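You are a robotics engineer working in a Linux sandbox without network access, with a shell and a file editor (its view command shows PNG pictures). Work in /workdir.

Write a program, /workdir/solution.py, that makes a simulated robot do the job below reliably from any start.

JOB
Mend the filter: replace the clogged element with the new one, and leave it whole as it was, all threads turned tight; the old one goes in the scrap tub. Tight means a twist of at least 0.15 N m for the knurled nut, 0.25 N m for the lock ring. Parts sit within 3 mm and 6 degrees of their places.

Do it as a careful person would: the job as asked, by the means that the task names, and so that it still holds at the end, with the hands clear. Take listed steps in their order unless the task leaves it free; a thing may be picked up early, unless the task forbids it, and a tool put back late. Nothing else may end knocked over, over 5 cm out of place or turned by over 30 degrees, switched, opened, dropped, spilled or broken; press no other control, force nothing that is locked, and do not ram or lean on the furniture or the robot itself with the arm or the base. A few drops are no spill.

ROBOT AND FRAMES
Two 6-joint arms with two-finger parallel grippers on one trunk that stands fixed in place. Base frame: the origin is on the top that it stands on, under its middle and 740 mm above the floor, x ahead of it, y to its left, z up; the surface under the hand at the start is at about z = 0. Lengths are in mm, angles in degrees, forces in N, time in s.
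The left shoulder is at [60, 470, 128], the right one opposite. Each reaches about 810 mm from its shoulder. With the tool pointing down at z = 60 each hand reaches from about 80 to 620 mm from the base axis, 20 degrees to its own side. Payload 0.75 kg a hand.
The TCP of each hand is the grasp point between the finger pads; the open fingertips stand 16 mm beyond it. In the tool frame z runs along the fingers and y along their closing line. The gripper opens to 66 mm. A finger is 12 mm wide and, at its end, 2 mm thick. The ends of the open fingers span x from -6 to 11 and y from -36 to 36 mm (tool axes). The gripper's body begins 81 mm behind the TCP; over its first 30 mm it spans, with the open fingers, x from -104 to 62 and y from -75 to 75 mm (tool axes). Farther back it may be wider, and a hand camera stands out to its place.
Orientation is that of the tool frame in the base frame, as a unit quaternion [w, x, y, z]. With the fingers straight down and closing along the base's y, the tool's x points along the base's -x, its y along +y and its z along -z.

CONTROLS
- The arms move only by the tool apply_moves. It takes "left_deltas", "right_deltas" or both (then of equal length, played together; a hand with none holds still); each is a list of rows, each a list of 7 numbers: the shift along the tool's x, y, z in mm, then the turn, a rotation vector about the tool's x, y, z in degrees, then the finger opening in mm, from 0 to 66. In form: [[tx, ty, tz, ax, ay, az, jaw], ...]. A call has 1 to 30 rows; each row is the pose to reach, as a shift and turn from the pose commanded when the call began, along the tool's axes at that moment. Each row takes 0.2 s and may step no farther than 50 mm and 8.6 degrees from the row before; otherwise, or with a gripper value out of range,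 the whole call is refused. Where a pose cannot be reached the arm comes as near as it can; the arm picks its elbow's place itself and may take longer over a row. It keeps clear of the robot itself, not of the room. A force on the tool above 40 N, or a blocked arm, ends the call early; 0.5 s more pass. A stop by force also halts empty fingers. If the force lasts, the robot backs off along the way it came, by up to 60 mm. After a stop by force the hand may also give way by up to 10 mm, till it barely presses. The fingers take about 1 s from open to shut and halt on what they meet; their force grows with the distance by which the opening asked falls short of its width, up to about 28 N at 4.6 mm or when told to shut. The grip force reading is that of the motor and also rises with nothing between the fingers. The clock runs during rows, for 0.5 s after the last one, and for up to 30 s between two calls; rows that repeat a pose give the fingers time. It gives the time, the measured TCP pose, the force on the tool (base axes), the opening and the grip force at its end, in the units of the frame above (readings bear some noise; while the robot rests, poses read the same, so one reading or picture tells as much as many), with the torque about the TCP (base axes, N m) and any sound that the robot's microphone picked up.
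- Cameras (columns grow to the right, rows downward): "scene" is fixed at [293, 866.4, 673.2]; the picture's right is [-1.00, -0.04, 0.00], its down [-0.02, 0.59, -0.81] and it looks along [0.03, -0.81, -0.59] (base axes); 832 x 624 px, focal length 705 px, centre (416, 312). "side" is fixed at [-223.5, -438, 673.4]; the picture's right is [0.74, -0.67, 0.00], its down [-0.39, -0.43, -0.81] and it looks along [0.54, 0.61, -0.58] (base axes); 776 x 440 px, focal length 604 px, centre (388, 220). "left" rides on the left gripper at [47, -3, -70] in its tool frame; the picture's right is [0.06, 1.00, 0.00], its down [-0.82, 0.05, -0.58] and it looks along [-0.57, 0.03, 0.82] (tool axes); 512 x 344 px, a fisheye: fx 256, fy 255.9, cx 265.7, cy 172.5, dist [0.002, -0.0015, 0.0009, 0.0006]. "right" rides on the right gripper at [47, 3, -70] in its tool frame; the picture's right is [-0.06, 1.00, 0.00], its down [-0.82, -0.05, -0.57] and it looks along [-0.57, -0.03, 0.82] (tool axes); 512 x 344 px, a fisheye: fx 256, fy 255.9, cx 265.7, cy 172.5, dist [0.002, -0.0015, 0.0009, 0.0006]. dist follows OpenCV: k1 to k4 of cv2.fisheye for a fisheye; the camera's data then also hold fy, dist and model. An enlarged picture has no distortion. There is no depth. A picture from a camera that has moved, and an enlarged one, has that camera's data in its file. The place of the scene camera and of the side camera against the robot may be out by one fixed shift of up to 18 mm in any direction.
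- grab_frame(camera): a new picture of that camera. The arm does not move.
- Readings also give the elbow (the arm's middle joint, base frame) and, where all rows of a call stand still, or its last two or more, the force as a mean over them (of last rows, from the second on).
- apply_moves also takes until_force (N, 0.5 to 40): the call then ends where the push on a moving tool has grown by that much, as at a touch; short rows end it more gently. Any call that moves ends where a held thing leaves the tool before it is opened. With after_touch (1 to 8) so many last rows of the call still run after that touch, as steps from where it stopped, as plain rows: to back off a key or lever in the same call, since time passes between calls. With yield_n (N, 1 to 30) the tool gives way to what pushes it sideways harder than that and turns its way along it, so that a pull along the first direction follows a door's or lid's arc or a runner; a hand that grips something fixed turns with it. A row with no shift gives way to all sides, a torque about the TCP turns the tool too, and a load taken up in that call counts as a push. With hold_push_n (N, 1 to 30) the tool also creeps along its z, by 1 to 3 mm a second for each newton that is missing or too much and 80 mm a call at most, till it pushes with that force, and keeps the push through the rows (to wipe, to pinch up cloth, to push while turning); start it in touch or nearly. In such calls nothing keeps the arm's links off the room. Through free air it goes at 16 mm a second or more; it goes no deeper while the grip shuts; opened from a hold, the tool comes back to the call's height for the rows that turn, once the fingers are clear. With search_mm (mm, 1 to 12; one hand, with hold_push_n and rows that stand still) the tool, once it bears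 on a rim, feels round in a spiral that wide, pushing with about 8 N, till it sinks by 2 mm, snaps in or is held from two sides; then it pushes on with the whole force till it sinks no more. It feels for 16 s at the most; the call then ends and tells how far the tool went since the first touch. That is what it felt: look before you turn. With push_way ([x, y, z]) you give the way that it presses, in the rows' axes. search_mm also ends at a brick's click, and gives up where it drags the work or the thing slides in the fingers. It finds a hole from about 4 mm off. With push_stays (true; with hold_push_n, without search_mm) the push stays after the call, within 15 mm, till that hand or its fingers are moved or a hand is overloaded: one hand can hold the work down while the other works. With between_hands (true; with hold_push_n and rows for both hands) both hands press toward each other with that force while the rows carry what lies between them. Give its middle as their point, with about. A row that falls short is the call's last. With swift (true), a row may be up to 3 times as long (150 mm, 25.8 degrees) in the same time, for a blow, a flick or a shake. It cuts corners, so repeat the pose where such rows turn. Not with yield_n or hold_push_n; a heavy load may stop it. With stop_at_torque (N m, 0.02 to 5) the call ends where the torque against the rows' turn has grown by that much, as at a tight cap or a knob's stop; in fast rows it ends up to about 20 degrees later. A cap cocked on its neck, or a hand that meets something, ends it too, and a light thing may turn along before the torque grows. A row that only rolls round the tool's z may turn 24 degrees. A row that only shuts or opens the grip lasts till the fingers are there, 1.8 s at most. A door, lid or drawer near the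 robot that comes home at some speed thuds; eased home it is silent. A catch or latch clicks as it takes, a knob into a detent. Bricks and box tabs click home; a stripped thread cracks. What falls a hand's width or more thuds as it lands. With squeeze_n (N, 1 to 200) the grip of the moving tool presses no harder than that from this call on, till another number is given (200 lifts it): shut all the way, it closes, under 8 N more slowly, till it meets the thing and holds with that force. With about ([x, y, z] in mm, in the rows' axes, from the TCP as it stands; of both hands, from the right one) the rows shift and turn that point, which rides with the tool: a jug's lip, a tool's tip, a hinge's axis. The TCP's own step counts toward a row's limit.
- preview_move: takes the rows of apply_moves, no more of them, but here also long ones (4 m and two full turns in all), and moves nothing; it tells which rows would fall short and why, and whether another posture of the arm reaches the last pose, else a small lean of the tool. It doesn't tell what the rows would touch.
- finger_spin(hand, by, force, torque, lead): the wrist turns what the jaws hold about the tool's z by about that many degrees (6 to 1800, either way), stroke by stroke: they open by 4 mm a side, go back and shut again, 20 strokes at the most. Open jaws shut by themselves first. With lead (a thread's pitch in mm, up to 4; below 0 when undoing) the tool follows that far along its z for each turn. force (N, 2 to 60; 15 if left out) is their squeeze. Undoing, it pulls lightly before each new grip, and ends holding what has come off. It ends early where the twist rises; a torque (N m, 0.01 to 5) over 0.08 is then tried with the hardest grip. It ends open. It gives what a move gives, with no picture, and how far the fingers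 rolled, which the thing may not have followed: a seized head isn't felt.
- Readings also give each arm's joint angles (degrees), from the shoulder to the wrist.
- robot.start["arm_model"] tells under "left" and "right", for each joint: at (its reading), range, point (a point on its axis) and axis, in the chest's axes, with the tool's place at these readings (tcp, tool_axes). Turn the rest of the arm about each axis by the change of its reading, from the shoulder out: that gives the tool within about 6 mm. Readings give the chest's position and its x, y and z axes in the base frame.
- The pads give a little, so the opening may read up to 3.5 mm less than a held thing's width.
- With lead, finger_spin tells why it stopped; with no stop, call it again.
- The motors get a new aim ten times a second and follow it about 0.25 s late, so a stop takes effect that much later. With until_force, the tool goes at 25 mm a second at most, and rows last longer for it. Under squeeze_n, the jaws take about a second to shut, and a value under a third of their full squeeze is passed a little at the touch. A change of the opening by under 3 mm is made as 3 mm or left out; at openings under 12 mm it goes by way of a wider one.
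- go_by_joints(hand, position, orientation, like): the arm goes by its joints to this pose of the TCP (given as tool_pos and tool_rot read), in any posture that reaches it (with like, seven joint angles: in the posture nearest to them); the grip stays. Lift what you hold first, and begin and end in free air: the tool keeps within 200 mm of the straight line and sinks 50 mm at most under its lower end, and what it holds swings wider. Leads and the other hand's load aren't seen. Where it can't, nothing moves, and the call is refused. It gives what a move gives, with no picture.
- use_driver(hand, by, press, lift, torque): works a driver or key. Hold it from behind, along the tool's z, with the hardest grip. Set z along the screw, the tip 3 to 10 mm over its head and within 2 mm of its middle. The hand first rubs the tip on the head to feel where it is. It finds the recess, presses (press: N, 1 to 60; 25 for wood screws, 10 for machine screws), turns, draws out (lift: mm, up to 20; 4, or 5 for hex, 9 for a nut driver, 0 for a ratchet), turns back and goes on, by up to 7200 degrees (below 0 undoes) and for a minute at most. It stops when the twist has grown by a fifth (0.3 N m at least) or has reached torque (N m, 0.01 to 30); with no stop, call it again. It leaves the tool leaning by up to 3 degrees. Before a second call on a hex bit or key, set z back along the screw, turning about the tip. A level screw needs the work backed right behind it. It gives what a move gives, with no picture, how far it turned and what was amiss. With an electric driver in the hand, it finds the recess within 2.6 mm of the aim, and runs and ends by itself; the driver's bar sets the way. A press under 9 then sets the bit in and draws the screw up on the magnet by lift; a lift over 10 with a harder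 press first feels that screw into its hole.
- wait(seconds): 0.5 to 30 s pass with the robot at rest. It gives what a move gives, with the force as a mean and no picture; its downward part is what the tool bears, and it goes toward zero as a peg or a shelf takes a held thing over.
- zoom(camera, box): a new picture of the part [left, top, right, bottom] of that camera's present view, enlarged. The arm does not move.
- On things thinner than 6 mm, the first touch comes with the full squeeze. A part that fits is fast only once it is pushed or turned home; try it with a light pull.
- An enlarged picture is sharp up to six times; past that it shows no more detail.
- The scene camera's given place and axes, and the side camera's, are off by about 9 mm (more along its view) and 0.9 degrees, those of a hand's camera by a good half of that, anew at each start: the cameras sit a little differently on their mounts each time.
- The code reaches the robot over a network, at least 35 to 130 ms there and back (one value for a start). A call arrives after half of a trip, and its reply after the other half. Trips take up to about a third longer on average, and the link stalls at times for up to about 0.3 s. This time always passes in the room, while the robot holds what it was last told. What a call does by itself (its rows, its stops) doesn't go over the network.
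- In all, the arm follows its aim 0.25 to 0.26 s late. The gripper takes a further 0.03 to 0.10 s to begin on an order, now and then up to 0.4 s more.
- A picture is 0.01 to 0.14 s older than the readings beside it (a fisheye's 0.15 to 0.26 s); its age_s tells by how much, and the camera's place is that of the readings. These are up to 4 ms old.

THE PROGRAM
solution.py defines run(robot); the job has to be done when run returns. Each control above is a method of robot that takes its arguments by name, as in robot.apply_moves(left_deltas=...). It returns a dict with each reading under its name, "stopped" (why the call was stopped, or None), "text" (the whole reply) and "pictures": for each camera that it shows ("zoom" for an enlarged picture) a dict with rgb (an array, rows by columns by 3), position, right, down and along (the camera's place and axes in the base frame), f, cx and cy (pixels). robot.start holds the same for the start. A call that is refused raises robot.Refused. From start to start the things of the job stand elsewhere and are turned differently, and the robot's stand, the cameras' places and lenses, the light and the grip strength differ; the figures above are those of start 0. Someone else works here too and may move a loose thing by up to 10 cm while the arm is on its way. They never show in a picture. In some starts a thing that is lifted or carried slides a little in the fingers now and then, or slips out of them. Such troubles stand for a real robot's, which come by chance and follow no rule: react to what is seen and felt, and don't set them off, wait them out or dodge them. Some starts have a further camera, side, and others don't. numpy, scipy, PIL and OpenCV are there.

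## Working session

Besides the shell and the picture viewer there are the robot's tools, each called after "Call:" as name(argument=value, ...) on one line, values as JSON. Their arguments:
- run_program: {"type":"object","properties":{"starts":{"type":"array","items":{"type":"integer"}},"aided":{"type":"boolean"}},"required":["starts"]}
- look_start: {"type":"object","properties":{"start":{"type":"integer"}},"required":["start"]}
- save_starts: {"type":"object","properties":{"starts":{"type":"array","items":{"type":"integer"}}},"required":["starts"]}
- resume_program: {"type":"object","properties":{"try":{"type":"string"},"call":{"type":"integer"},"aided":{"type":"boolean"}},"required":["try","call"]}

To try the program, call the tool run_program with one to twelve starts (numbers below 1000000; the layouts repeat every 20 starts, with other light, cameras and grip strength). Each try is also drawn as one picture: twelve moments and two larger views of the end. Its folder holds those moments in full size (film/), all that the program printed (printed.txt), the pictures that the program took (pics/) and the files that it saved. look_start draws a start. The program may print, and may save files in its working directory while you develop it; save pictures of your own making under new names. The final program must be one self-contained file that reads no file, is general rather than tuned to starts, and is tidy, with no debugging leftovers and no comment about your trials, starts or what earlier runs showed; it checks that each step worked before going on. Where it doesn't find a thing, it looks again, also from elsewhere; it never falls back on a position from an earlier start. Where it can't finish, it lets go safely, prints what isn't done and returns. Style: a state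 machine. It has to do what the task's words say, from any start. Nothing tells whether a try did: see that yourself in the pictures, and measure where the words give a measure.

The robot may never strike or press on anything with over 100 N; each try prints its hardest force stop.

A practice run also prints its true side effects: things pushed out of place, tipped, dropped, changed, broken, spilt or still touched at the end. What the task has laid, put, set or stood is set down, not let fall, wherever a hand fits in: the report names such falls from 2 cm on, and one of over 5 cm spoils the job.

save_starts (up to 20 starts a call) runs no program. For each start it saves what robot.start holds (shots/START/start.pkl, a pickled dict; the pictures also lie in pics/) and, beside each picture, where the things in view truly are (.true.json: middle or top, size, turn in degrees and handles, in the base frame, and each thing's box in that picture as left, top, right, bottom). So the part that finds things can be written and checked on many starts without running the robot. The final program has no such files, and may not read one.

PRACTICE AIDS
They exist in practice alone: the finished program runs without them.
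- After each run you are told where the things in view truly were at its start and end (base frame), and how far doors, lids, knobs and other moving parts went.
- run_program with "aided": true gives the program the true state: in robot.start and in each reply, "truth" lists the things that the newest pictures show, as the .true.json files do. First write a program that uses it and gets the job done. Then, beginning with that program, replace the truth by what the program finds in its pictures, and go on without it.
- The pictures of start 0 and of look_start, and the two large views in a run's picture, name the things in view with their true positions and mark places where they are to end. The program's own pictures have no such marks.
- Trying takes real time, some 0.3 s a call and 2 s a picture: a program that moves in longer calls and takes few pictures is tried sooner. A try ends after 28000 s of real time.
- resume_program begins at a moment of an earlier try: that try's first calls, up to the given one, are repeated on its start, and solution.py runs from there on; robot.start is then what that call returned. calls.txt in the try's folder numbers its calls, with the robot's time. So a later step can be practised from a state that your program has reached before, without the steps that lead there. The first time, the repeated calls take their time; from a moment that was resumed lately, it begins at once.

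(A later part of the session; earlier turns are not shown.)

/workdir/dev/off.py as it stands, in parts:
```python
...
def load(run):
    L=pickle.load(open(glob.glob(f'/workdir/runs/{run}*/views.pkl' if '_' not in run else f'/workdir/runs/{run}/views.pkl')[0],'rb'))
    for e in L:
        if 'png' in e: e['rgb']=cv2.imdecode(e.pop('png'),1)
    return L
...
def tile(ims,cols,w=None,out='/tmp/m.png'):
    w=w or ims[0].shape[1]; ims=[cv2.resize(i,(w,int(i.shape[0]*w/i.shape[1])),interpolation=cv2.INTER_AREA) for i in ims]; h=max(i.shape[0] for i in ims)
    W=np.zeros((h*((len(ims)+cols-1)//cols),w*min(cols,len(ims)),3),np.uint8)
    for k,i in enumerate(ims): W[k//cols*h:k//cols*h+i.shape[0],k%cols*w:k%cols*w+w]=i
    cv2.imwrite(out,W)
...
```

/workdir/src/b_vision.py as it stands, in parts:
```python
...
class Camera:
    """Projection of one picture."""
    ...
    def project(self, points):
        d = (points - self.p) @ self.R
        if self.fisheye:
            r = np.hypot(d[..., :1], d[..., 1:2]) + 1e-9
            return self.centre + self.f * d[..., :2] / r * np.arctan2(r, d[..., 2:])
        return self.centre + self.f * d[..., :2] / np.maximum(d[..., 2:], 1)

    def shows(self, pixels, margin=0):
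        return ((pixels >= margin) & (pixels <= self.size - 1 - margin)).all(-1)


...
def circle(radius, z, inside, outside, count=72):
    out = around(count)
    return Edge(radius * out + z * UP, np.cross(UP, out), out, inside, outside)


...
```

```bash
cd /workdir; cat src/c_things.py; cat dev/hooks.py
```

```text
# ---------------------------------------------------------------- things

DISC = np.array([[x, y, 0] for x, y in product(np.linspace(-1, 1, 41), repeat=2) if x * x + y * y <= 1])


class Thing:
    """Something to be found in pictures. Its frame has its origin in the middle of its foot, and z up.

    Its marks are groups of points that show a certain colour from most sides."""

    rests = [Pose(np.zeros(3), UPRIGHT)]        # the ways it can rest on the table
    doubt, sigma = 6, [6, 6, .4, .01, .01, .01]

    def corners(self, pose, margin=0.):
        rim = (self.radius + margin) * around(8)
        return pose.p + np.vstack([rim, rim + self.height * UP]) @ pose.R.T

    def columns(self, pose):
        """The room it takes, as upright cylinders: x, y, radius and top."""
        return [[*pose.p[:2], self.radius, self.height]]

    def missing(self, view, pose):
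        """Whether the view shows bare table where it should be."""
        return view.colour_at('table', pose.p + self.marks[0][0] @ pose.R.T).mean() > 0.6

    def guesses(self, view, spots, rests):
        """The likeliest poses in a view, on one of the spots."""
        ranked = []
        for rest in rests:
            marks = [(rest.p + points @ rest.R.T, colour) for points, colour in self.marks]
            near = spots[view.colour_at(marks[0][1], spots[:, None] + marks[0][0][:len(marks[0][0]) // 2:3]).max(1) > 0.5]
            scores = np.prod([view.colour_at(colour, near[:, None] + points).mean(1) for points, colour in marks], axis=0)
            for _ in range(3):
                if len(near) and scores.max() > 0.1:
                    beside = flat(near - near[scores.argmax()]) < self.radius
                    peak = near[beside & (scores > 0.95 * scores.max())].mean(0)
                    ranked.append((scores.max(), Pose(peak + rest.p, rest.R)))
                    scores[beside] = 0
        return [pose for _, pose in sorted(ranked, key=lambda entry: -entry[0])[:4]]

    def fit(self, view, pose):
        return Fit(view, self.outline, pose, self.sigma, self.doubt, pivot=self.height / 2)


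class Filter(Thing):
    """The whole filter, known by its blue base plate and by the lid of its guard."""

    name, radius, height = 'filter', 84, 176
    rests = [Pose(np.zeros(3), turn([0, 0, yaw])) for yaw in range(-90, 90, 10)]
    doubt, sigma = 20, [20, 20, 20, 4, 4, 6]
    marks = [(18 * around(12) + 167 * UP, 'orange'),
             (np.array([[s * x, r * y, z] for x, y, z in ((46, 50, 10), (25, 52, 10), (8, 64, 5), (8, 77, 5))
                        for s, r in product((1, -1), repeat=2)]), 'blue'),
             (np.array([[s * x, r * y, 0] for x, y in ((30, 74), (68, 0), (68, 40)) for s, r in product((1, -1), repeat=2)]), 'table')]

    def corners(self, pose, margin=0.):
        points = [[s * x, r * y, z] for x, y, z in ((55, 60, 0), (11, 83, 0), (22, 22, 170)) for s, r in product((1, -1), repeat=2)]
        return pose.p + (points + margin * np.sign(points) * [1, 1, 0]) @ pose.R.T

    def plate(self, eye):
        """Silhouette of the base plate and of its two tabs."""
        edges = []

        def face(a, b, out, height, count):
            z = 0 if (eye[:2] - a) @ out > 0 else height
            edge = line(at(a, z), at(b, z), at(out, 0), count, 'blue', 'table')
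            sight = np.abs(edge.points[:, None] + unit(eye - edge.points)[:, None] * np.arange(5, 200, 5)[:, None])
            hidden = (sight < [48, 32, 33]).all(2) | (sight < [32, 32, 53]).all(2) | (sight < [24, 24, 170]).all(2)
            edges.append(edge.where(~hidden.any(1)))

        (x, y, z), (tab_x, tab_y, tab_z) = (54.3, 59.2, 9.9), (11.25, 81.4, 4.7)
        for s in (1, -1):
            face([s * x, 3 - y], [s * x, y - 3], [s, 0], z, 30)
            face([2 - tab_x, s * tab_y], [tab_x - 2, s * tab_y], [0, s], tab_z, 8)
            for r in (1, -1):
                face([r * (tab_x + 3), s * y], [r * (x - 3), s * y], [0, s], z, 12)
                face([r * tab_x, s * (y + 3)], [r * tab_x, s * (tab_y - 2)], [r, 0], tab_z, 6)
        return edges

    def outline(self, eye):
        rim, hole = circle(25.9, 167.35, 'orange', 'not orange', 90), circle(10.85, 167.35, 'not orange', 'orange', 40)
        return self.plate(eye) + [rim.where(~facing_eye(rim, eye)), hole.where(facing_eye(hole, eye))]


class Tub(Thing):
    name, radius, height, floor = 'scrap tub', 88, 45, 4
    rests = [Pose(np.zeros(3), turn([0, 0, yaw])) for yaw in range(0, 90, 15)]
    doubt, sigma = 12, [10, 10, .01, .01, .01, 10]
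    square = around(16) / np.abs(around(16)).max(1, keepdims=True)
    marks = [(np.vstack([55 * square + 45 * UP, 55 * square]), 'red'), (np.vstack([75 * square + 45 * UP, 75 * square]), 'table')]

    def corners(self, pose, margin=0.):
        rim = (65 + margin) * self.square[2::4]
        return pose.p + np.vstack([rim, rim + self.height * UP]) @ pose.R.T

    def missing(self, view, pose):
        return view.colour_at('table', pose.p + 42 * self.square @ pose.R.T + self.floor * UP).mean() > 0.1

    def outline(self, eye):
        faces = [(65 * out, 50 * np.cross(UP, out), out, 0.5 if eye @ out > 65 else 45) for out in around(4)]
        return [line(at(middle - half, z), at(middle + half, z), out, 20, 'red', 'table') for middle, half, out, z in faces]

    def columns(self, pose):
        wall = 61 * around(48) / np.abs(around(48)).max(1, keepdims=True)
        return [[x, y, 5, self.height] for x, y, _ in pose.p + wall @ pose.R.T]


class Part(Thing):
    """A round part of the filter."""

    def __init__(self, name, colour, radius, height, seat, hold, tilts, squeeze, pad=3.):
        self.name, self.colour, self.radius, self.height = name, colour, radius, height
        self.seat = seat        # height of its foot in the whole filter
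        self.hold = hold        # height above its foot at which the pads take it
        self.pad = np.array([pad, 0, 10])       # the point between the pads, in the tool frame, that takes its axis
        self.tilts, self.squeeze = tilts, squeeze
        self.width = 2 * radius
        inner, outer = 0.65 * radius * around(8), (radius + 5) * around(12)
        self.marks = [(np.vstack([inner + height * UP, inner]), colour), (np.vstack([outer + height * UP, outer]), 'table')]

    def outline(self, eye, outside='table'):
        return cylinder(eye, self.radius, 0.4, self.height - 0.4, self.colour, outside)

    def free_outline(self, eye):
        """The outline against any background, with the part off the table."""
        return self.outline(eye, 'not ' + self.colour)


class Guard(Part):
    def outline(self, eye, outside='table'):
        hole = circle(10.85, self.height, 'not orange', 'orange', 40)
        return cylinder(eye, self.radius, 0, self.height, 'orange', outside)[:2] + [hole.where(facing_eye(hole, eye))]


class Bowl(Part):
    """The bowl is clear: what shows is its brass drain, and the lock ring round its foot."""

    HANG = 9.       # how far the ring hangs below the foot of the lifted bowl

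    def __init__(self, *args):
        super().__init__(*args)
        self.width = 44
        self.marks = [(np.vstack([[0, 0, 106], 3.5 * around(6) + 104 * UP]), 'brass'), (26.5 * around(16) + 19 * UP, 'dim'),
                      (36 * around(12), 'table')]

    def outline(self, eye, outside='table', hang=0.):
        drain = cylinder(eye, 7, 100, 105.5, 'brass', 'not brass') + cylinder(eye, 3.7, 105.5, 111.7, 'brass', 'not brass')[:1]
        return drain + cylinder(eye, 29.3, -hang, 18.5 - hang, 'dim', outside)[1:]

    def free_outline(self, eye):
        return self.outline(eye, 'table', self.HANG)


FILTER, TUB = Filter(), Tub()
GUARD = Guard('bowl guard', 'orange', 25.9, 92.2, 75.15, 73, (12, 25), 28)
BOWL = Bowl('bowl', 'brass', 29.5, 112, 64, 78, (12, 25), 20)
NUT = Part('knurled nut', 'brass', 12.2, 13, 139, 8.5, (0, 15, 30), 20, pad=0.5)
BAFFLE = Part('baffle disc', 'deep blue', 17.5, 12, 127, 7.5, (0, 15, 30), 20)
SEAL = Part('end seal', 'red', 13.5, 9, 118, 7.5, (0, 15, 30), 18)
OLD = Part('clogged element', 'brown', 14.05, 36, 82, 20, (0, 15, 30, 45), 20)
NEW = Part('new element', 'white', 14.05, 36, 82, 20, (0, 15, 30, 45), 20)
RING = namedtuple('Ring', 'width hold swings')(59, 65.5, (22, 112))


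class Thread:
    """How far a screwed part stands from its seat."""

    def __init__(self, pitch, turns):
        self.pitch, self.travel = pitch, 360 * turns
        self.backed = 0.        # in degrees
        self.tight = True

    @property
    def rise(self):
        return self.pitch * np.clip(self.backed, 0, self.travel + 90) / 360


class Bench:
    """What stands where."""

    CELL = 15.

    def __init__(self):
        self.cells, self.spots = table_grid(self.CELL), table_grid(4.).reshape(-1, 3)
        self.bare = np.zeros(self.cells.shape[:2], bool)
        self.clutter = np.zeros((0, 4))
        self.filter, self.plinths = None, []
        self.stack = [OLD, SEAL, BAFFLE, NUT, BOWL, GUARD]      # the parts on the filter, from below
        self.places = {}                                        # the poses of the things on the table

    def record(self, view):
        """Notes where the view shows bare table. The rest counts as clutter, the higher the wider it is."""
        near = flat(self.cells - view.p) < 2 * view.p[2]
        self.bare |= near & (view.colour_at('table', self.cells[:, :, None] + 4 * around(4)).min(2) > 0.5)
        for thing, pose in [(FILTER, self.filter), *self.places.items()]:
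            self.bare |= flat(self.cells - pose.p) < thing.radius + 12
        depth = cv2.distanceTransform((~self.bare).astype(np.uint8), cv2.DIST_L2, 3) * self.CELL
        rim = (depth > 0) & (depth < 130)
        self.clutter = np.c_[self.cells[rim][:, :2], np.full(rim.sum(), 8.), np.minimum(10 + 2.5 * depth[rim], 270)]

    def known_columns(self, but=None):
        x, y, _ = self.filter.p
        columns = [[x, y, 82, 12], [x, y, 60, 55], [x, y, 30, 177] if BOWL in self.stack else [x, y, 18, 152], [x, y, 30, 75]]
        return np.array(columns + self.plinths + [c for thing, pose in self.places.items() if thing is not but for c in thing.columns(pose)])

    def columns(self, but=None):
        return np.vstack([self.known_columns(but), self.clutter])

    def hides(self, eye, point, thing):
        """Whether another known thing stands at a point or before it."""
        sight, columns = point + (eye - point) * np.linspace(0, 1, 80)[:, None], self.known_columns(thing)
        return bool(((flat(sight[:, None, :2] - columns[:, :2]) < columns[:, 2]) & (sight[:, 2:] < columns[:, 3])).any())

    def locate(self, view, thing, near=None, within=0.):
        """The best fit of a thing in a view, anywhere or near a pose; None if the view does not show it."""
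        if near is None:
            guesses = thing.guesses(view, self.spots[flat(self.spots - view.p) < 3 * view.p[2]], thing.rests)
        else:
            plane = view.R if thing is FILTER else UPRIGHT      # the filter is fixed: what is in doubt is the camera's aim
            guesses = thing.guesses(view, near.p + within * DISC @ plane.T, [Pose(np.zeros(3), near.R)])
        fits = [thing.fit(view, pose) for pose in guesses]
        fits = [fit for fit in fits if fit.count > 25 and fit.share > 0.45
                and (thing is FILTER or not self.hides(view.p, fit.p + thing.height * fit.R[:, 2], thing))]
        return max(fits, key=lambda fit: fit.count, default=None)


def clearance(balls, columns):
    """The least distance between balls (x, y, z, radius) and upright columns (x, y, radius, top)."""
    near = columns[((columns[:, :2] > balls[:, :2].min(0) - 110) & (columns[:, :2] < balls[:, :2].max(0) + 110)).all(1)]
    beside, above = flat(balls[:, None, :2] - near[:, :2]) - near[:, 2], balls[:, 2:3] - near[:, 3]
    distance = np.where((beside > 0) & (above > 0), np.hypot(beside, above), np.maximum(beside, above))
    return float((distance - balls[:, 3:]).min(initial=100))

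# ======== development hooks
import os, pickle, time, sys, traceback, warnings
warnings.filterwarnings('ignore')
np.set_printoptions(precision=2, suppress=True, linewidth=220)
LOG = []; FILE = open('log.txt', 'w'); NOW = [0.]; TRUTH = {}; KEEP = [True]
def say(*a): print(f'{NOW[0]:5.0f}', *a, file=FILE, flush=True)
THINGS = [FILTER, TUB, GUARD, BOWL, NUT, BAFFLE, SEAL, OLD, NEW]
TNAME = {'bowl': 'clear filter bowl'}
class Proxy:
    def __init__(s, robot, start=None, n=0):
        s._r, s.start, s.n, s.Refused = robot, start or robot.start, n, robot.Refused
    def __getattr__(s, name):
        def f(*a, **k):
            if NOW[0] > 2500: raise RuntimeError('too long')
            s.n += 1; r = getattr(s._r, name)(*a, **k); s.last = r if 'left_tool_pos' in r else s.__dict__.get('last')
            NOW[0] = r.get('time') or NOW[0]
            for t in r.get('truth') or []:
                if 'centre' in t: TRUTH[t['name']] = dict(t, time=NOW[0])
            if name not in ('zoom', 'grab_frame'):
                odd = [l for l in r['text'].split('\n') if not l.startswith(('left_', 'right_', 'time', 'chest', 'left joints allow', 'right joints allow', 'stops so far'))]
                if odd: say('   NOTE', s.n, ' | '.join(odd)[:400])
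            return r
        return f
def tr(name):
    t = TRUTH.get(TNAME.get(name, name))
    return '' if t is None else f"[truth {t['centre'][:2]} z{t['foot_top_z'][0]} yaw {t['yaw']} tilt {t['tilt']} age {NOW[0] - t['time']:.0f}]"
def tshow(job, *names, cam='left'):
    job.robot.grab_frame(camera=cam); say('    ', *[n + tr(n) for n in names])
def show(a, tag=''):
    r = a.robot.last; p, R = a.goal
    say(f"  {tag:12s} p={a.p} dp={a.p-p} dR={turn_of(a.R@R.T)} q6={a.q[5]:.1f} F={np.array(r[a.side+'_ft_force'])} M={a.moment} gap={a.gap}", f'foot={a.foot}' if a.load else '')
def hook(cls, name, before=None, after=None):
    f = getattr(cls, name)
    def g(self, *a, **k):
        if before: before(self, *a, **k)
        r = f(self, *a, **k)
        if after: after(self, r, *a, **k)
        return r
    setattr(cls, name, g)
def keep(arm, view, *a, **k):
    view.id = len(LOG)
    LOG.append(dict(tag=f'{len(LOG)} {NOW[0]:.0f}s {sys._getframe(2).f_code.co_name}', png=cv2.imencode('.png', view.image.astype(np.uint8))[1], f=view.f, centre=view.centre, p=view.p, R=view.R, fisheye=view.fisheye, tp=arm.p, tR=arm.R, gap=arm.gap, load=arm.load and (arm.load.part.name, arm.load.foot, arm.load.tilt)))
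hook(Arm, 'look', after=keep)
def save(): pickle.dump(LOG, open('views.pkl', 'wb'))
def fs(f): return 'None' if f is None else f"v{getattr(f.view, 'id', '-')} p={f.p} n={f.count} share={f.share:.2f} miss={np.median(f.misses):.2f} x={f.x}"
hook(Calibration, 'note', after=lambda s, r, f, **k: say('  note', s.arm.side, fs(f)) or (k and say('  errors', s.errors)))
hook(Bench, 'locate', after=lambda s, r, v, t, *a: t is FILTER or r is None and not (a and a[0]) or sys._getframe(2).f_code.co_name == 'draw_map' or say('  locate', t.name, fs(r), tr(t.name)))
hook(Hands, 'check_grip', after=lambda s, r, a: say('  grip', a.load.part.name, f'v{len(LOG) - 1}', a.load.foot, f'tilt {a.load.tilt:.1f} gap {a.gap} foot', a.foot, tr(a.load.part.name)))
hook(Hands, 'release', before=lambda s, a: show(a, 'release'))
hook(Hands, 'grip', after=lambda s, r, a, *x: show(a, 'gripped'))
hook(Hands, 'seek', before=lambda s, t, *a: say('  SEEK', t.name))
hook(Hands, 'review', after=lambda s, r, a: r and say('  REVIEW moved', {t.name: p.p for t, p in s.bench.places.items()}))
hook(Hands, 'plan_carry', after=lambda s, r, a, p, f, *x: say('  plan', a.side, p.name, np.array(f).ravel(), f'{r[0]:.1f}', r[1]))
def settled(s, r, *a, **k):
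    if NOW[0] - s.t0 > 6: say('   slow settle', f'{NOW[0] - s.t0:.0f}s', s.p - s.goal.p, 'bias', s.bias)
hook(Arm, 'settle', before=lambda s, *a, **k: setattr(s, 't0', NOW[0]), after=settled)
def pack(o):
    if any(o is t for t in THINGS): return ('@thing', THINGS.index(o))
    if isinstance(o, (Pose, Load)): return ('@' + type(o).__name__, [pack(x) for x in o])
    if isinstance(o, Thread): return ('@Thread', dict(o.__dict__))
    if isinstance(o, Counter): return ('@Counter', dict(o))
    if isinstance(o, dict): return ('@dict', [(pack(k), pack(v)) for k, v in o.items()])
    if isinstance(o, list): return [pack(x) for x in o]
    return o
def unpack(o):
    if isinstance(o, list): return [unpack(x) for x in o]
    if isinstance(o, tuple) and o and isinstance(o[0], str) and o[0][0] == '@':
        k, v = o
        if k == '@Thread': t = Thread(1, 1); t.__dict__.update(v); return t
        return THINGS[v] if k == '@thing' else Counter(v) if k == '@Counter' else {unpack(a): unpack(b) for a, b in v} if k == '@dict' else globals()[k[1:]](*unpack(v))
    return o
def state_of(o, skip): return pack({k: v for k, v in o.__dict__.items() if k not in skip})
def checkpoint(job, name):
    start = {k: v for k, v in job.robot.start.items()}
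    start['pictures'] = {k: v for k, v in start['pictures'].items() if k in ('left', 'right')}
    if not hasattr(job, '_saved'): pickle.dump(start, open('start.pkl', 'wb')); job._saved = 1
    job.left.take(job.robot.wait(seconds=0.5))
    pickle.dump(dict(n=job.robot.n, state=name, job=state_of(job, ('robot', 'bench', 'left', 'right', 'arms', '_saved', 'views')), bench=state_of(job.bench, ('cells', 'spots')),
                     arms=[state_of(a, ('robot', 'bench', 'chain', 'lens')) for a in job.arms]), open(f'cp{job.robot.n}.pkl', 'wb'))
    say('CHECKPOINT', name, 'call', job.robot.n, [p.name for p in job.bench.stack][-1:])
def restore(robot, run, n):
    d = pickle.load(open(f'/workdir/runs/{run}/cp{n}.pkl', 'rb')); now = robot.start
    job = Job(Proxy(robot, pickle.load(open(f'/workdir/runs/{run}/start.pkl', 'rb')), n)); job.robot.last = now
    job.__dict__.update(unpack(d['job'])); job.bench.__dict__.update(unpack(d['bench']))
    for a, s in zip(job.arms, d['arms']):
        a.__dict__.update(unpack(s)); q = a.q; a.take(now); say('restore', a.side, a.q - q)
        if np.abs(a.q - q).max() > 0.8: a.accept(); a.resync()
    return job, d['state']
def map_png(job):
    b = job.bench; im = np.full((900, 1400, 3), 255, np.uint8); P = lambda x, y: (int(800 - y), int(800 - x))
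    for x, y, r, h in b.columns(): cv2.circle(im, P(x, y), int(r), (int(230 - h * .8),) * 3, -1)
    for x, y, r, h in b.known_columns(): cv2.circle(im, P(x, y), int(r), (0, 0, 255), 2)
    cv2.imwrite('map.png', im)
hook(Job, 'gives_way', after=lambda s, r: say('  gives_way', r))
hook(Arm, 'carry', after=lambda s, r, f, **k: say('    carry', f, 'miss', s.foot - f, 'F', np.array(s.robot.last[s.side + '_ft_force'])))
def drive(job, state, stop=('done',), limit=5):
    setbacks = steps = 0
    try:
        while state not in stop:
            steps += 1; assert steps < 70
            say('STATE', state); t0 = time.process_time()
            try: state = getattr(job, state)()
            except (Setback, job.robot.Refused) as e:
                say(traceback.format_exc()); print(f'{NOW[0]:.0f} SETBACK in', state, repr(e)); setbacks += 1
                for a in job.arms: show(a, a.side); a.look()
                job.robot.grab_frame(camera='scene'); say(*[n + tr(n) + '\n' for n in TRUTH])
                if setbacks > limit: print('GAVE UP'); return
                checkpoint(job, 'recover'); state = 'recover'
            if time.process_time() - t0 > 20: say('   cpu', time.process_time() - t0)
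            if state == 'choose':
                state = job.choose(); checkpoint(job, state); say('   ', *[f'{t.name} {p.p[:2]}' for t, p in job.bench.places.items()])
                if state == 'take_off' and not os.path.exists('map.png'): map_png(job)
        checkpoint(job, state); print('reached', state)
    except Exception as e:
        say(traceback.format_exc()); print('CRASHED in', state, repr(e))
    finally: save()
    return state
def twisted(a, r, c):
    if r > 0.3: a.robot.grab_frame(camera='left')
    say(f'    twist {r:.2f} miss', a.miss, 'gap', a.gap, *([tr('knurled nut' if a.load else 'lock ring')] if r > 0.3 else []))
hook(Arm, 'twist', after=twisted)
hook(Job, 'is_on_filter', after=lambda s, r, p: say('  on filter', p.name, r, f'v{len(LOG) - 1}', tr(p.name)))
hook(Calibration, 'check', before=lambda s, n: say('  check', len(s.sightings), np.percentile(np.abs(s.residual(s.errors)), [50, 85, 100]), s.errors))
```

```bash
cd /workdir; cat src/d_arm.py; cat dev/off.py dev/sub.py dev/mk.sh; ls dev runs
```

```text
# ---------------------------------------------------------------- arms

Load = namedtuple('Load', 'part foot tilt')     # a held part, its foot in the tool frame, the tool's tilt that keeps it upright


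class Arm:
    """One arm with its camera. Poses are true ones: the readings, corrected by what the camera has measured."""

    SAG = np.array([0, .15, .14, .8, .1, 0])               # degrees a joint gives per N m
    STICK = np.array([.35, .17, .3, .2, .36, .35])         # degrees a joint lags by its friction
    STICK_UNDER_LOAD = np.array([0, .074, .07, 0, 0, 0])   # and more per N m
    BODY = np.array([[x, y, -81, 0] for x in np.linspace(-104, 62, 8) for y in np.linspace(-75, 75, 7)]
                    + [[x, y, -111, 0] for x in (-104, -20, 62) for y in (-75, 0, 75)] + [[52, 0, -72, 20], [0, 0, -145, 55]])

    def __init__(self, robot, side, bench):
        self.robot, self.side, self.bench = robot, side, bench
        self.chain = Chain(robot.start['arm_model'][side], robot.start['chest position'])
        self.offset, self.bias, self.heard = np.zeros(6), np.zeros(6), set()
        bench.plinths.append([*self.chain.shoulder[:2], 62, 175])
        self.take(robot.start)
        self.lens = Camera(robot.start['pictures'][side])
        self.given_mount = self.mount = Pose(self.R.T @ (self.lens.p - self.p), self.R.T @ self.lens.R)
        self.jaw, self.load = OPEN, None
        self.accept()

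    # -- readings

    def take(self, reply):
        def reading(name):
            return reply[f'{self.side}_{name}']

        rough = np.array(reading('joint angles'))[self.chain.live]
        fine = self.chain.joints(np.array(reading('tool_pos')), from_quat(reading('tool_rot')), rough)
        self.q = rough if fine is None else fine
        self.gap, self.force, self.moment = reading('finger_gap'), np.array(reading('ft_force')), np.array(reading('moment'))
        self.heard.update(word for sounds in re.findall('heard:(.*)', reply['text']) for word in re.findall(r'\w+', sounds))
        return reply

    def pose(self, q):
        return self.chain.pose(q + self.offset)

    @property
    def p(self):
        return self.pose(self.q).p

    @property
    def R(self):
        return self.pose(self.q).R

    @property
    def goal(self):
        return self.pose(self.aim)

    @property
    def foot(self):
        """Where the foot of the held part is."""
        return self.p + self.R @ self.load.foot

    @property
    def miss(self):
        return self.p - self.goal.p

    def twist(self, centre):
        """The torque on the tool about an upright axis."""
        return self.moment[2] + np.cross(self.p - centre, self.force)[2] / 1000

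    def bearing(self, p):
        """The heading from the shoulder to a point."""
        return heading(p - self.chain.shoulder)

    def command(self, q):
        """The pose to ask for, so that the joints come to read q."""
        return self.chain.pose(q - self.SAG * self.chain.weight(q) + self.bias)

    def accept(self):
        """Takes the present posture as the aim, after a call that has ended somewhere of its own."""
        self.aim, self.asked, self.exact = self.q, self.command(self.q), False

    def resync(self):
        """In free air, makes the robot's commanded pose known again."""
        if not self.exact:
            like = np.zeros(7)
            like[self.chain.live] = self.aim
            self.asked = p, R = self.command(self.aim)
            self.take(self.robot.go_by_joints(hand=self.side, position=p.tolist(), orientation=to_quat(R), like=like.tolist()))
            self.exact = True

    # -- planning

    def posture(self, p, R, near=None, margin=4):
        """Joint readings for a true pose, or None if it is out of reach or the wrist is nearly straight there."""
        if near is None:
            reach = self.bearing(p) - self.bearing(self.chain.tcp)
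            near = np.array([self.chain.home[0] + wrap(reach) * self.chain.axes[0][2], 15, 55, 0, 90, 0])
            near[5] = turn_of(R @ self.chain.pose(near).R.T) @ self.chain.frames(near)[3][5]
        q = self.chain.joints(p, R, near + self.offset)
        if q is None:
            return None
        q = wrap(q - self.offset)
        low, high = self.chain.range.T
        return q if ((q > low + margin) & (q < high - margin)).all() and min(q[2], q[4]) > 3 * margin + 6 else None

    def along_poses(self, q, poses):
        """The postures that lead on from q through the poses, or None."""
        postures = []
        for p, R in poses:
            q = self.posture(p, R, q, margin=1)
            if q is None:
                return None
            postures.append(q)
        return postures

    def line(self, q, end, step=25.):
        """The postures along a straight line from q to end, about step mm apart, or None."""
        p0, p1 = self.pose(q).p, self.pose(end).p
        count = int(max(np.linalg.norm(p1 - p0) / step, np.abs(end - q).max() / 6)) + 1
        shares = np.arange(1, count + 1) / count
        if step > 10 and count > 2:
            shares = np.arange(1, count + 3) / (count + 2)
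            shares -= 0.1 * np.sin(2 * np.pi * shares)
        postures = self.along_poses(q, [(p0 + (p1 - p0) * s, self.pose(q + (end - q) * s).R) for s in shares])
        return postures if postures and np.abs(postures[-1] - end).max() < 1 else None

    def balls(self, q, gap, load=None):
        """The fingers, the hand, the forearm and the load as balls: x, y, z and radius."""
        p, R, origins, _ = self.chain.frames(q + self.offset)
        tool = [[3 + s * (6 + 0.1 * back), r * (gap / 2 + 3 + 0.4 * back), 16 - back, 0]
                for back in (0, 12, 25, 40, 58, 78) for s, r in product((1, -1), repeat=2)]
        if load:
            corners = load.part.corners(Pose(load.foot, facing(0, load.tilt).T))
            tool += np.c_[corners, np.zeros(len(corners))].tolist()
        balls = np.vstack([tool, self.BODY])
        balls[:, :3] = p + balls[:, :3] @ R.T
        return np.vstack([balls, [[*(origins[4] + (origins[2] - origins[4]) * s), 42] for s in (0, 0.15, 0.3, 0.45)]])

    def route(self, end):
        """Postures that lead to the posture end in a few straight lines, clear of all things."""
        columns, start = self.bench.columns(), self.aim
        gap = self.gap if self.load else max(self.gap, self.jaw)

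        def room(q):
            balls = self.balls(q, gap, self.load)
            return min(clearance(balls, columns), (balls[:, 2] - balls[:, 3]).min())

        ends = [(self.pose(q), room(q)) for q in (start, end)]

        def is_clear(q):
            needed = min(20, *(own + 0.2 * np.linalg.norm(self.pose(q).p - pose.p) for pose, own in ends))
            return room(q) > needed - 4

        nodes, highest = [start, end], max(pose.p[2] for pose, _ in ends)
        for (p, R), _ in ends:
            yaw = self.bearing(p)
            shifts = [0 * UP] + [-reach * along(yaw + angle) for reach, angle in ((50, 0), (120, 0), (110, 50), (110, -50), (220, 25), (220, -25))]
            stops = [at(p + shift, z) for z in (p[2] + 25, 110, 200, 280, highest + 15) if z > p[2] + 10 for shift in shifts]
            nodes += [q for q in (self.posture(stop, R) for stop in stops) if q is not None and is_clear(q)]
        points = [self.pose(q).p for q in nodes]

        queue, reached = [(0., 0., 0, 0)], {}
        while queue and 1 not in reached:
            _, length, node, parent = heapq.heappop(queue)
            if node in reached:
                continue
            stretch = self.line(nodes[parent], nodes[node]) if node else []
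            if stretch is not None and all(map(is_clear, stretch)):
                reached[node] = reached.get(parent, []) + stretch
                for other, point in enumerate(points):
                    total = length + np.linalg.norm(point - points[node]) + 40
                    heapq.heappush(queue, (total + np.linalg.norm(points[1] - point) + 40 * (other != 1), total, other, node))
        return reached.get(1)

    # -- motion

    def friction(self):
        return self.STICK + self.STICK_UNDER_LOAD * np.abs(self.chain.weight(self.aim))

    def apply(self, rows, **options):
        return self.take(self.robot.apply_moves(**{f'{self.side}_deltas': rows}, **options))['stopped']

    def play(self, postures, **options):
        """Runs through the postures, one row each or more."""
        poses = [self.asked]
        for q in postures:
            (p0, R0), (p, R) = poses[-1], self.command(q)
            spin = turn_of(R0.T @ R)
            count = int(max(np.linalg.norm(p - p0) / 48, np.linalg.norm(spin) / 8.4)) + 1
            poses += [Pose(p0 + (p - p0) * k / count, R0 @ turn(spin * k / count)) for k in range(1, count + 1)]
        for first in range(1, len(poses), 30):
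            (p0, R0), part = self.asked, poses[first:first + 30]
            rows = [[*map(float, R0.T @ (p - p0)), *map(float, turn_of(R0.T @ R)), float(self.jaw)] for p, R in part]
            stopped = self.apply(rows, **options)
            self.asked = part[-1]
            (p, R), (p1, R1) = self.asked, self.command(self.q)
            if stopped or np.linalg.norm(p - p1) > 40 or np.linalg.norm(turn_of(R.T @ R1)) > 9:
                self.accept()
                raise Setback(stopped or f'the {self.side} arm fell short')

    def follow(self, postures, **options):
        """Moves through the postures; each joint is led by as much as its friction holds it back."""
        if postures is None:
            raise Setback(f'the {self.side} arm finds no way')
        led, lead, friction = [], np.zeros(6), self.friction()
        for before, q in zip([self.aim] + postures, postures):
            lead = np.clip(lead + (q - before) / 0.1, -1, 1)
            led.append(q + lead * friction)
        self.aim = postures[-1]
        self.play(led + [led[-1], self.aim], **options)

    def move(self, p, R=None, step=25., **options):
        """Moves in a straight line, by about step mm a row."""
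        end = self.posture(p, self.goal.R, self.aim, margin=1) if R is None else self.posture(p, R, margin=2)
        self.follow(None if end is None else self.line(self.aim, end, step), **options)

    def travel(self, p, R):
        """Moves to a pose by a way that is clear of all things."""
        end = self.posture(p, R)
        self.follow(None if end is None else self.route(end))

    def carry(self, foot, step=25.):
        """Moves the foot of the held part in a straight line to a point."""
        self.move(foot - self.goal.R @ self.load.foot, step=step)

    def back_off(self):
        """Rises straight up from whatever is near, or draws back along the fingers if they lie low."""
        p, R = self.goal
        for way in (-R[:, 2], UP) if flat(R[:, 2]) > 0.6 and not self.load else (UP, -R[:, 2]):
            for distance in range(0, 140, 10):
                q = self.posture(p + distance * way, R, self.aim, margin=1)
                if q is not None and clearance(self.balls(q, self.gap, self.load), self.bench.columns()) > 12:
                    return self.follow(self.line(self.aim, q, 8))

    def roll(self, angle, step=23., **options):
        """Rolls the wrist; with the fingers down, an angle above 0 turns anticlockwise as seen from above."""
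        count = int(abs(angle) / step) + 1
        rows = [[0., 0., 0., 0., 0., float(-angle * min(k / count, 1)), float(self.jaw)] for k in range(1, count + 2)]
        stopped = self.apply(rows, **options)
        if stopped:
            self.accept()
            raise Setback(stopped)
        self.asked = Pose(self.asked.p, self.asked.R @ turn([0, 0, -angle]))
        self.aim = self.aim - np.eye(6)[5] * angle * np.sign(self.chain.axes[5] @ self.chain.tool[:, 2])

    def settle(self, across=0.6, height=1.0, point=np.zeros(3)):
        """In free air, nudges the joints through their friction till a point of the tool is at its goal."""
        for _ in range(10):
            (p, R, origins, axes), (goal_p, goal_R) = self.chain.frames(self.q + self.offset), self.goal
            miss, error = goal_p + goal_R @ point - p - R @ point, self.aim - self.q
            if flat(miss) < across and abs(miss[2]) < height and np.abs(error[3:]).max() < 0.6:
                break
            J = np.radians(np.cross(axes, p + R @ point - origins)).T
            error[3:] *= np.abs(error[3:]) > 0.4
            error[:3] = np.linalg.solve(J[:, :3].T @ J[:, :3] + np.eye(3), J[:, :3].T @ (miss - J[:, 3:] @ error[3:]))
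            error = np.clip(error * (np.abs(error) > 0.04), -1.5, 1.5)
            self.bias = np.clip(self.bias + 0.25 * error, -1, 1)
            self.play([self.aim + np.sign(error) * 1.2 * self.friction() + error, self.aim])

    def set_jaw(self, gap, **options):
        """Opens or shuts the fingers and waits till they rest."""
        self.jaw = min(gap, OPEN)
        for _ in range(4):
            before = self.gap
            self.play([self.aim] * 3, **options)
            if abs(self.gap - before) < 0.3 or abs(self.gap - self.jaw) < 0.5:
                break

    # -- camera

    def camera_pose(self, q):
        p, R = self.pose(q)
        return Pose(p + R @ self.mount.p, R @ self.mount.R)

    def look(self, points=None):
        """An enlarged picture of the points, or the whole view."""
        self.take(self.robot.wait(seconds=0.5))
        self.lens.p, self.lens.R = self.camera_pose(self.q)
        if points is None:
            view = View(self.robot.grab_frame(camera=self.side)['pictures'][self.side])
        else:
            pixels = self.lens.project(points)
            low = np.clip(pixels.min(0) - 10, 0, self.lens.size - 60)
            high = np.clip(pixels.max(0) + 10, low + 60, self.lens.size)
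            view = View(self.robot.zoom(camera=self.side, box=[*map(float, low), *map(float, high)])['pictures']['zoom'])
        view.p, view.R = self.camera_pose(self.q)
        return view


class Calibration:
    """Finds the errors of an arm's joint readings and of its camera's mount from sightings of a landmark and of the fingers."""

    def __init__(self, arm, thing, guess, doubt):
        self.arm, self.thing, self.guess = arm, thing, guess
        self.spread = np.array([3, 1.5, 1.5, 4, 2, 4, 3, 3, 6, .7, .7, .7, doubt, doubt, 4])
        self.errors, self.sightings = np.zeros(15), []
        arm.offset, arm.mount = np.zeros(6), arm.given_mount

    def landmark(self, errors=None):
        x = self.errors if errors is None else errors
        return Pose(at(self.guess.p[:2] + x[12:14], 0), turn([0, 0, heading(self.guess.R[:, 0]) + x[14]]))

    def mount(self, errors):
        return Pose(self.arm.given_mount.p + errors[6:9], turn(errors[9:12]) @ self.arm.given_mount.R)

    def residual(self, errors):
        rows, mount = [], self.mount(errors)
        for q, seen, height, weight, of_fingers in self.sightings:
            p, R = self.arm.chain.pose(q + errors[:6])
            origin, axes = (p, R) if of_fingers else self.landmark(errors)
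            rows.append(weight @ np.r_[p + R @ (mount.p + mount.R @ seen.p) - origin - height * axes[:, 2],
                                       turn_of(R @ mount.R @ seen.R @ axes.T)])
        return np.concatenate(rows)

    def note(self, fit, of_fingers=False):
        """Adds a sighting from the present posture and corrects the arm."""
        arm, view = self.arm, fit.view
        slack = [.15] * 3 + [1] * 3 if of_fingers else [.5] * 3 + [.12] * 3
        weight = np.linalg.inv(np.linalg.cholesky(2 * np.linalg.inv(fit.information) + np.diag(slack) ** 2))
        height = np.linalg.norm(fit.pivot)
        seen = Pose(view.R.T @ (fit.p + height * fit.R[:, 2] - view.p), view.R.T @ fit.R)
        self.sightings.append((arm.q, seen, height, weight, of_fingers))
        self.errors = solve(self.residual, self.errors, self.spread, soft=3 if len(self.sightings) > 3 else None)[0]
        arm.offset, arm.mount = self.errors[:6], self.mount(self.errors)

    def sight_fingers(self):
        arm = self.arm
        view = arm.look(arm.p + np.array([[14, 44, 0], [14, -44, 0], [8, 0, 27], [-8, 42, -8], [-8, -42, -8]]) @ arm.R.T)
        fit = Fit(view, lambda eye: finger_outline(arm.gap), Pose(arm.p, arm.R), [4, 4, 7, .3, .3, .3], 9)
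        if fit.count < 35:
            raise Setback(f'the {arm.side} camera does not show its fingers')
        self.note(fit, of_fingers=True)

    def sight(self, pose=None, outline=None):
        """Sights the landmark, near a rough pose or where the sightings so far put it."""
        sigma, doubt = ([20, 20, 20, 4, 4, 6], 14) if pose else ([3, 3, 3, .6, .6, .6], 6)
        pose = pose or self.landmark()
        view = self.arm.look(self.thing.corners(pose, doubt + 3))
        fit = Fit(view, outline or self.thing.outline, pose, sigma, doubt, pivot=0.85 * self.thing.height)
        if fit.count > 40 and fit.share > 0.4:
            self.note(fit)

    def check(self, count):
        if len(self.sightings) < count or np.percentile(np.abs(self.residual(self.errors)), 85) > 4:
            raise Setback(f'the sightings of the {self.thing.name} do not agree')
import pickle,glob,sys
import os
for f in sorted(glob.glob('/workdir/src/*.py')): exec(open(f).read())
np.set_printoptions(precision=2, suppress=True, linewidth=200)
def mkview(e):
    v=View(dict(rgb=e['rgb'],f=e['f'],cx=e['centre'][0]+.5,cy=e['centre'][1]+.5,position=e['p'],right=e['R'][:,0],down=e['R'][:,1],along=e['R'][:,2],model='fisheye' if e['fisheye'] else None))
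    return v
def load(run):
    L=pickle.load(open(glob.glob(f'/workdir/runs/{run}*/views.pkl' if '_' not in run else f'/workdir/runs/{run}/views.pkl')[0],'rb'))
    for e in L:
        if 'png' in e: e['rgb']=cv2.imdecode(e.pop('png'),1)
    return L
def label(e): return cv2.putText(e['rgb'][...,::-1].copy(),e['tag'],(5,20),0,.7,(255,255,255),2)
def overlay(v,outline,p,R,k=2,reach=4):
    im=cv2.resize(v.image.astype(np.uint8)[...,::-1],None,fx=k,fy=k,interpolation=cv2.INTER_CUBIC).copy()
    for e in outline(R.T@(v.p-p)):
        for xy in v.project(p+e.points@R.T): cv2.circle(im,tuple(np.clip((xy+.5)*k,-1e4,1e4).astype(int).tolist()),1,(255,0,255),-1)
    f=Fit(v,outline,Pose(p,R),[1e-3]*6,0); _,pix,_=f.measure(outline,reach)
    for xy in pix: cv2.circle(im,tuple(((xy+.5)*k).astype(int).tolist()),1,(0,255,255),-1)
    return im
def tile(ims,cols,w=None,out='/tmp/m.png'):
    w=w or ims[0].shape[1]; ims=[cv2.resize(i,(w,int(i.shape[0]*w/i.shape[1])),interpolation=cv2.INTER_AREA) for i in ims]; h=max(i.shape[0] for i in ims)
    W=np.zeros((h*((len(ims)+cols-1)//cols),w*min(cols,len(ims)),3),np.uint8)
    for k,i in enumerate(ims): W[k//cols*h:k//cols*h+i.shape[0],k%cols*w:k%cols*w+w]=i
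    cv2.imwrite(out,W)
def offjob(run, n=None):
    """A job restored from a checkpoint, without a robot."""
    src=open('/workdir/dev/hooks.py').read()
    ns=globals(); exec("THINGS = [FILTER, TUB, GUARD, BOWL, NUT, BAFFLE, SEAL, OLD, NEW]\n"+src[src.index('def unpack'):src.index('def state_of')], ns)
    if n is None: n=max(int(f.split('cp')[-1][:-4]) for f in glob.glob(f'/workdir/runs/{run}/cp*.pkl'))
    d=pickle.load(open(f'/workdir/runs/{run}/cp{n}.pkl','rb'))
    class Rb: start=pickle.load(open(f'/workdir/runs/{run}/start.pkl','rb'))
    job=Job(Rb); job.__dict__.update(unpack(d['job'])); job.bench.__dict__.update(unpack(d['bench']))
    for a,s in zip(job.arms,d['arms']): a.__dict__.update(unpack(s))
    return job
def sub(f,*pairs):
    s=open(f).read()
    for a,b in zip(pairs[::2],pairs[1::2]):
        assert a in s,(f,a); s=s.replace(a,b)
    open(f,'w').write(s)
def between(f,a,b,new):
    s=open(f).read(); i=s.index(a); j=s.index(b,i) if b else len(s)
    open(f,'w').write(s[:i]+new+s[j:])
#!/bin/bash
cd /workdir; cat src/*.py dev/hooks.py dev/$1.py > solution.py; python3 -m py_compile solution.py
dev:
cal1.py
cal2.py
cal3.py
cal4.py
cls.py
e1.py
e10.py
e11.py
e2.py
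e3.py
e4.py
e5.py
e6.py
e7.py
e8.py
e9.py
fing.py
hooks.py
id.py
id2.py
lib0.py
mk.sh
mos.py
off.py
px.py
s1.py
s2.py
s3.py
s4.py
s5.py
sag.py
sub.py
vis0.py

runs:
002_start4
003_start0
004_start15
005_start15
005_start4
005_start9
006_start15
006_start4
007_start4
008_start4
009_start4
010_start4
011_start0
011_start15
011_start4
012_start0
012_start15
013_start4
014_start4
015_start4
016_start4
017_start4
018_start4
019_start4
020_start0
020_start1
020_start12
020_start13
020_start15
020_start2
020_start3
020_start5
020_start7
020_start8
021_start0
021_start12
021_start2
021_start3
021_start5
021_start8
022_start0
022_start12
022_start2
022_start3
022_start5
022_start8
023_start12
024_start12
025_start12
026_start0
026_start1
026_start13
026_start15
026_start2
026_start3
026_start4
026_start5
026_start6
026_start7
026_start8
026_start9
```

```bash
cd /workdir; ls shots | head -30; ls shots/0 shots/0/pics; cat > /tmp/edge.py <<'E'
exec(open('/workdir/dev/off.py').read())
import json
ims=[]
for s in (0,2,5,9,12,17):
    d=pickle.load(open(f'/workdir/shots/{s}/start.pkl','rb'))
    cam='side' if 'side' in d['pictures'] else 'scene'
    pic=d['pictures'][cam]; c=Camera(pic); im=pic['rgb'][...,::-1].copy()
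    for x in range(0,801,100):
        for y in range(-600,901,100):
            p=c.project(np.array([x,y,0.])); 
            if c.shows(p): cv2.circle(im,(int(p[0]),int(p[1])),2 if y!=700 else 4,(255,0,255) if y!=700 else (0,255,255),-1)
    cv2.putText(im,f'{s} {cam}',(5,20),0,.7,(255,255,255),2); ims.append(im)
tile(ims,2,776)
E
python3 /tmp/edge.py
```

```text
0
1
10
11
12
13
14
15
16
17
18
19
2
3
4
5
6
7
8
9
shots/0:
pics
start.pkl

shots/0/pics:
000_left.json
000_left.png
000_left.true.json
000_right.json
000_right.png
000_right.true.json
000_scene.json
000_scene.png
000_scene.true.json
000_side.json
000_side.png
000_side.true.json
```

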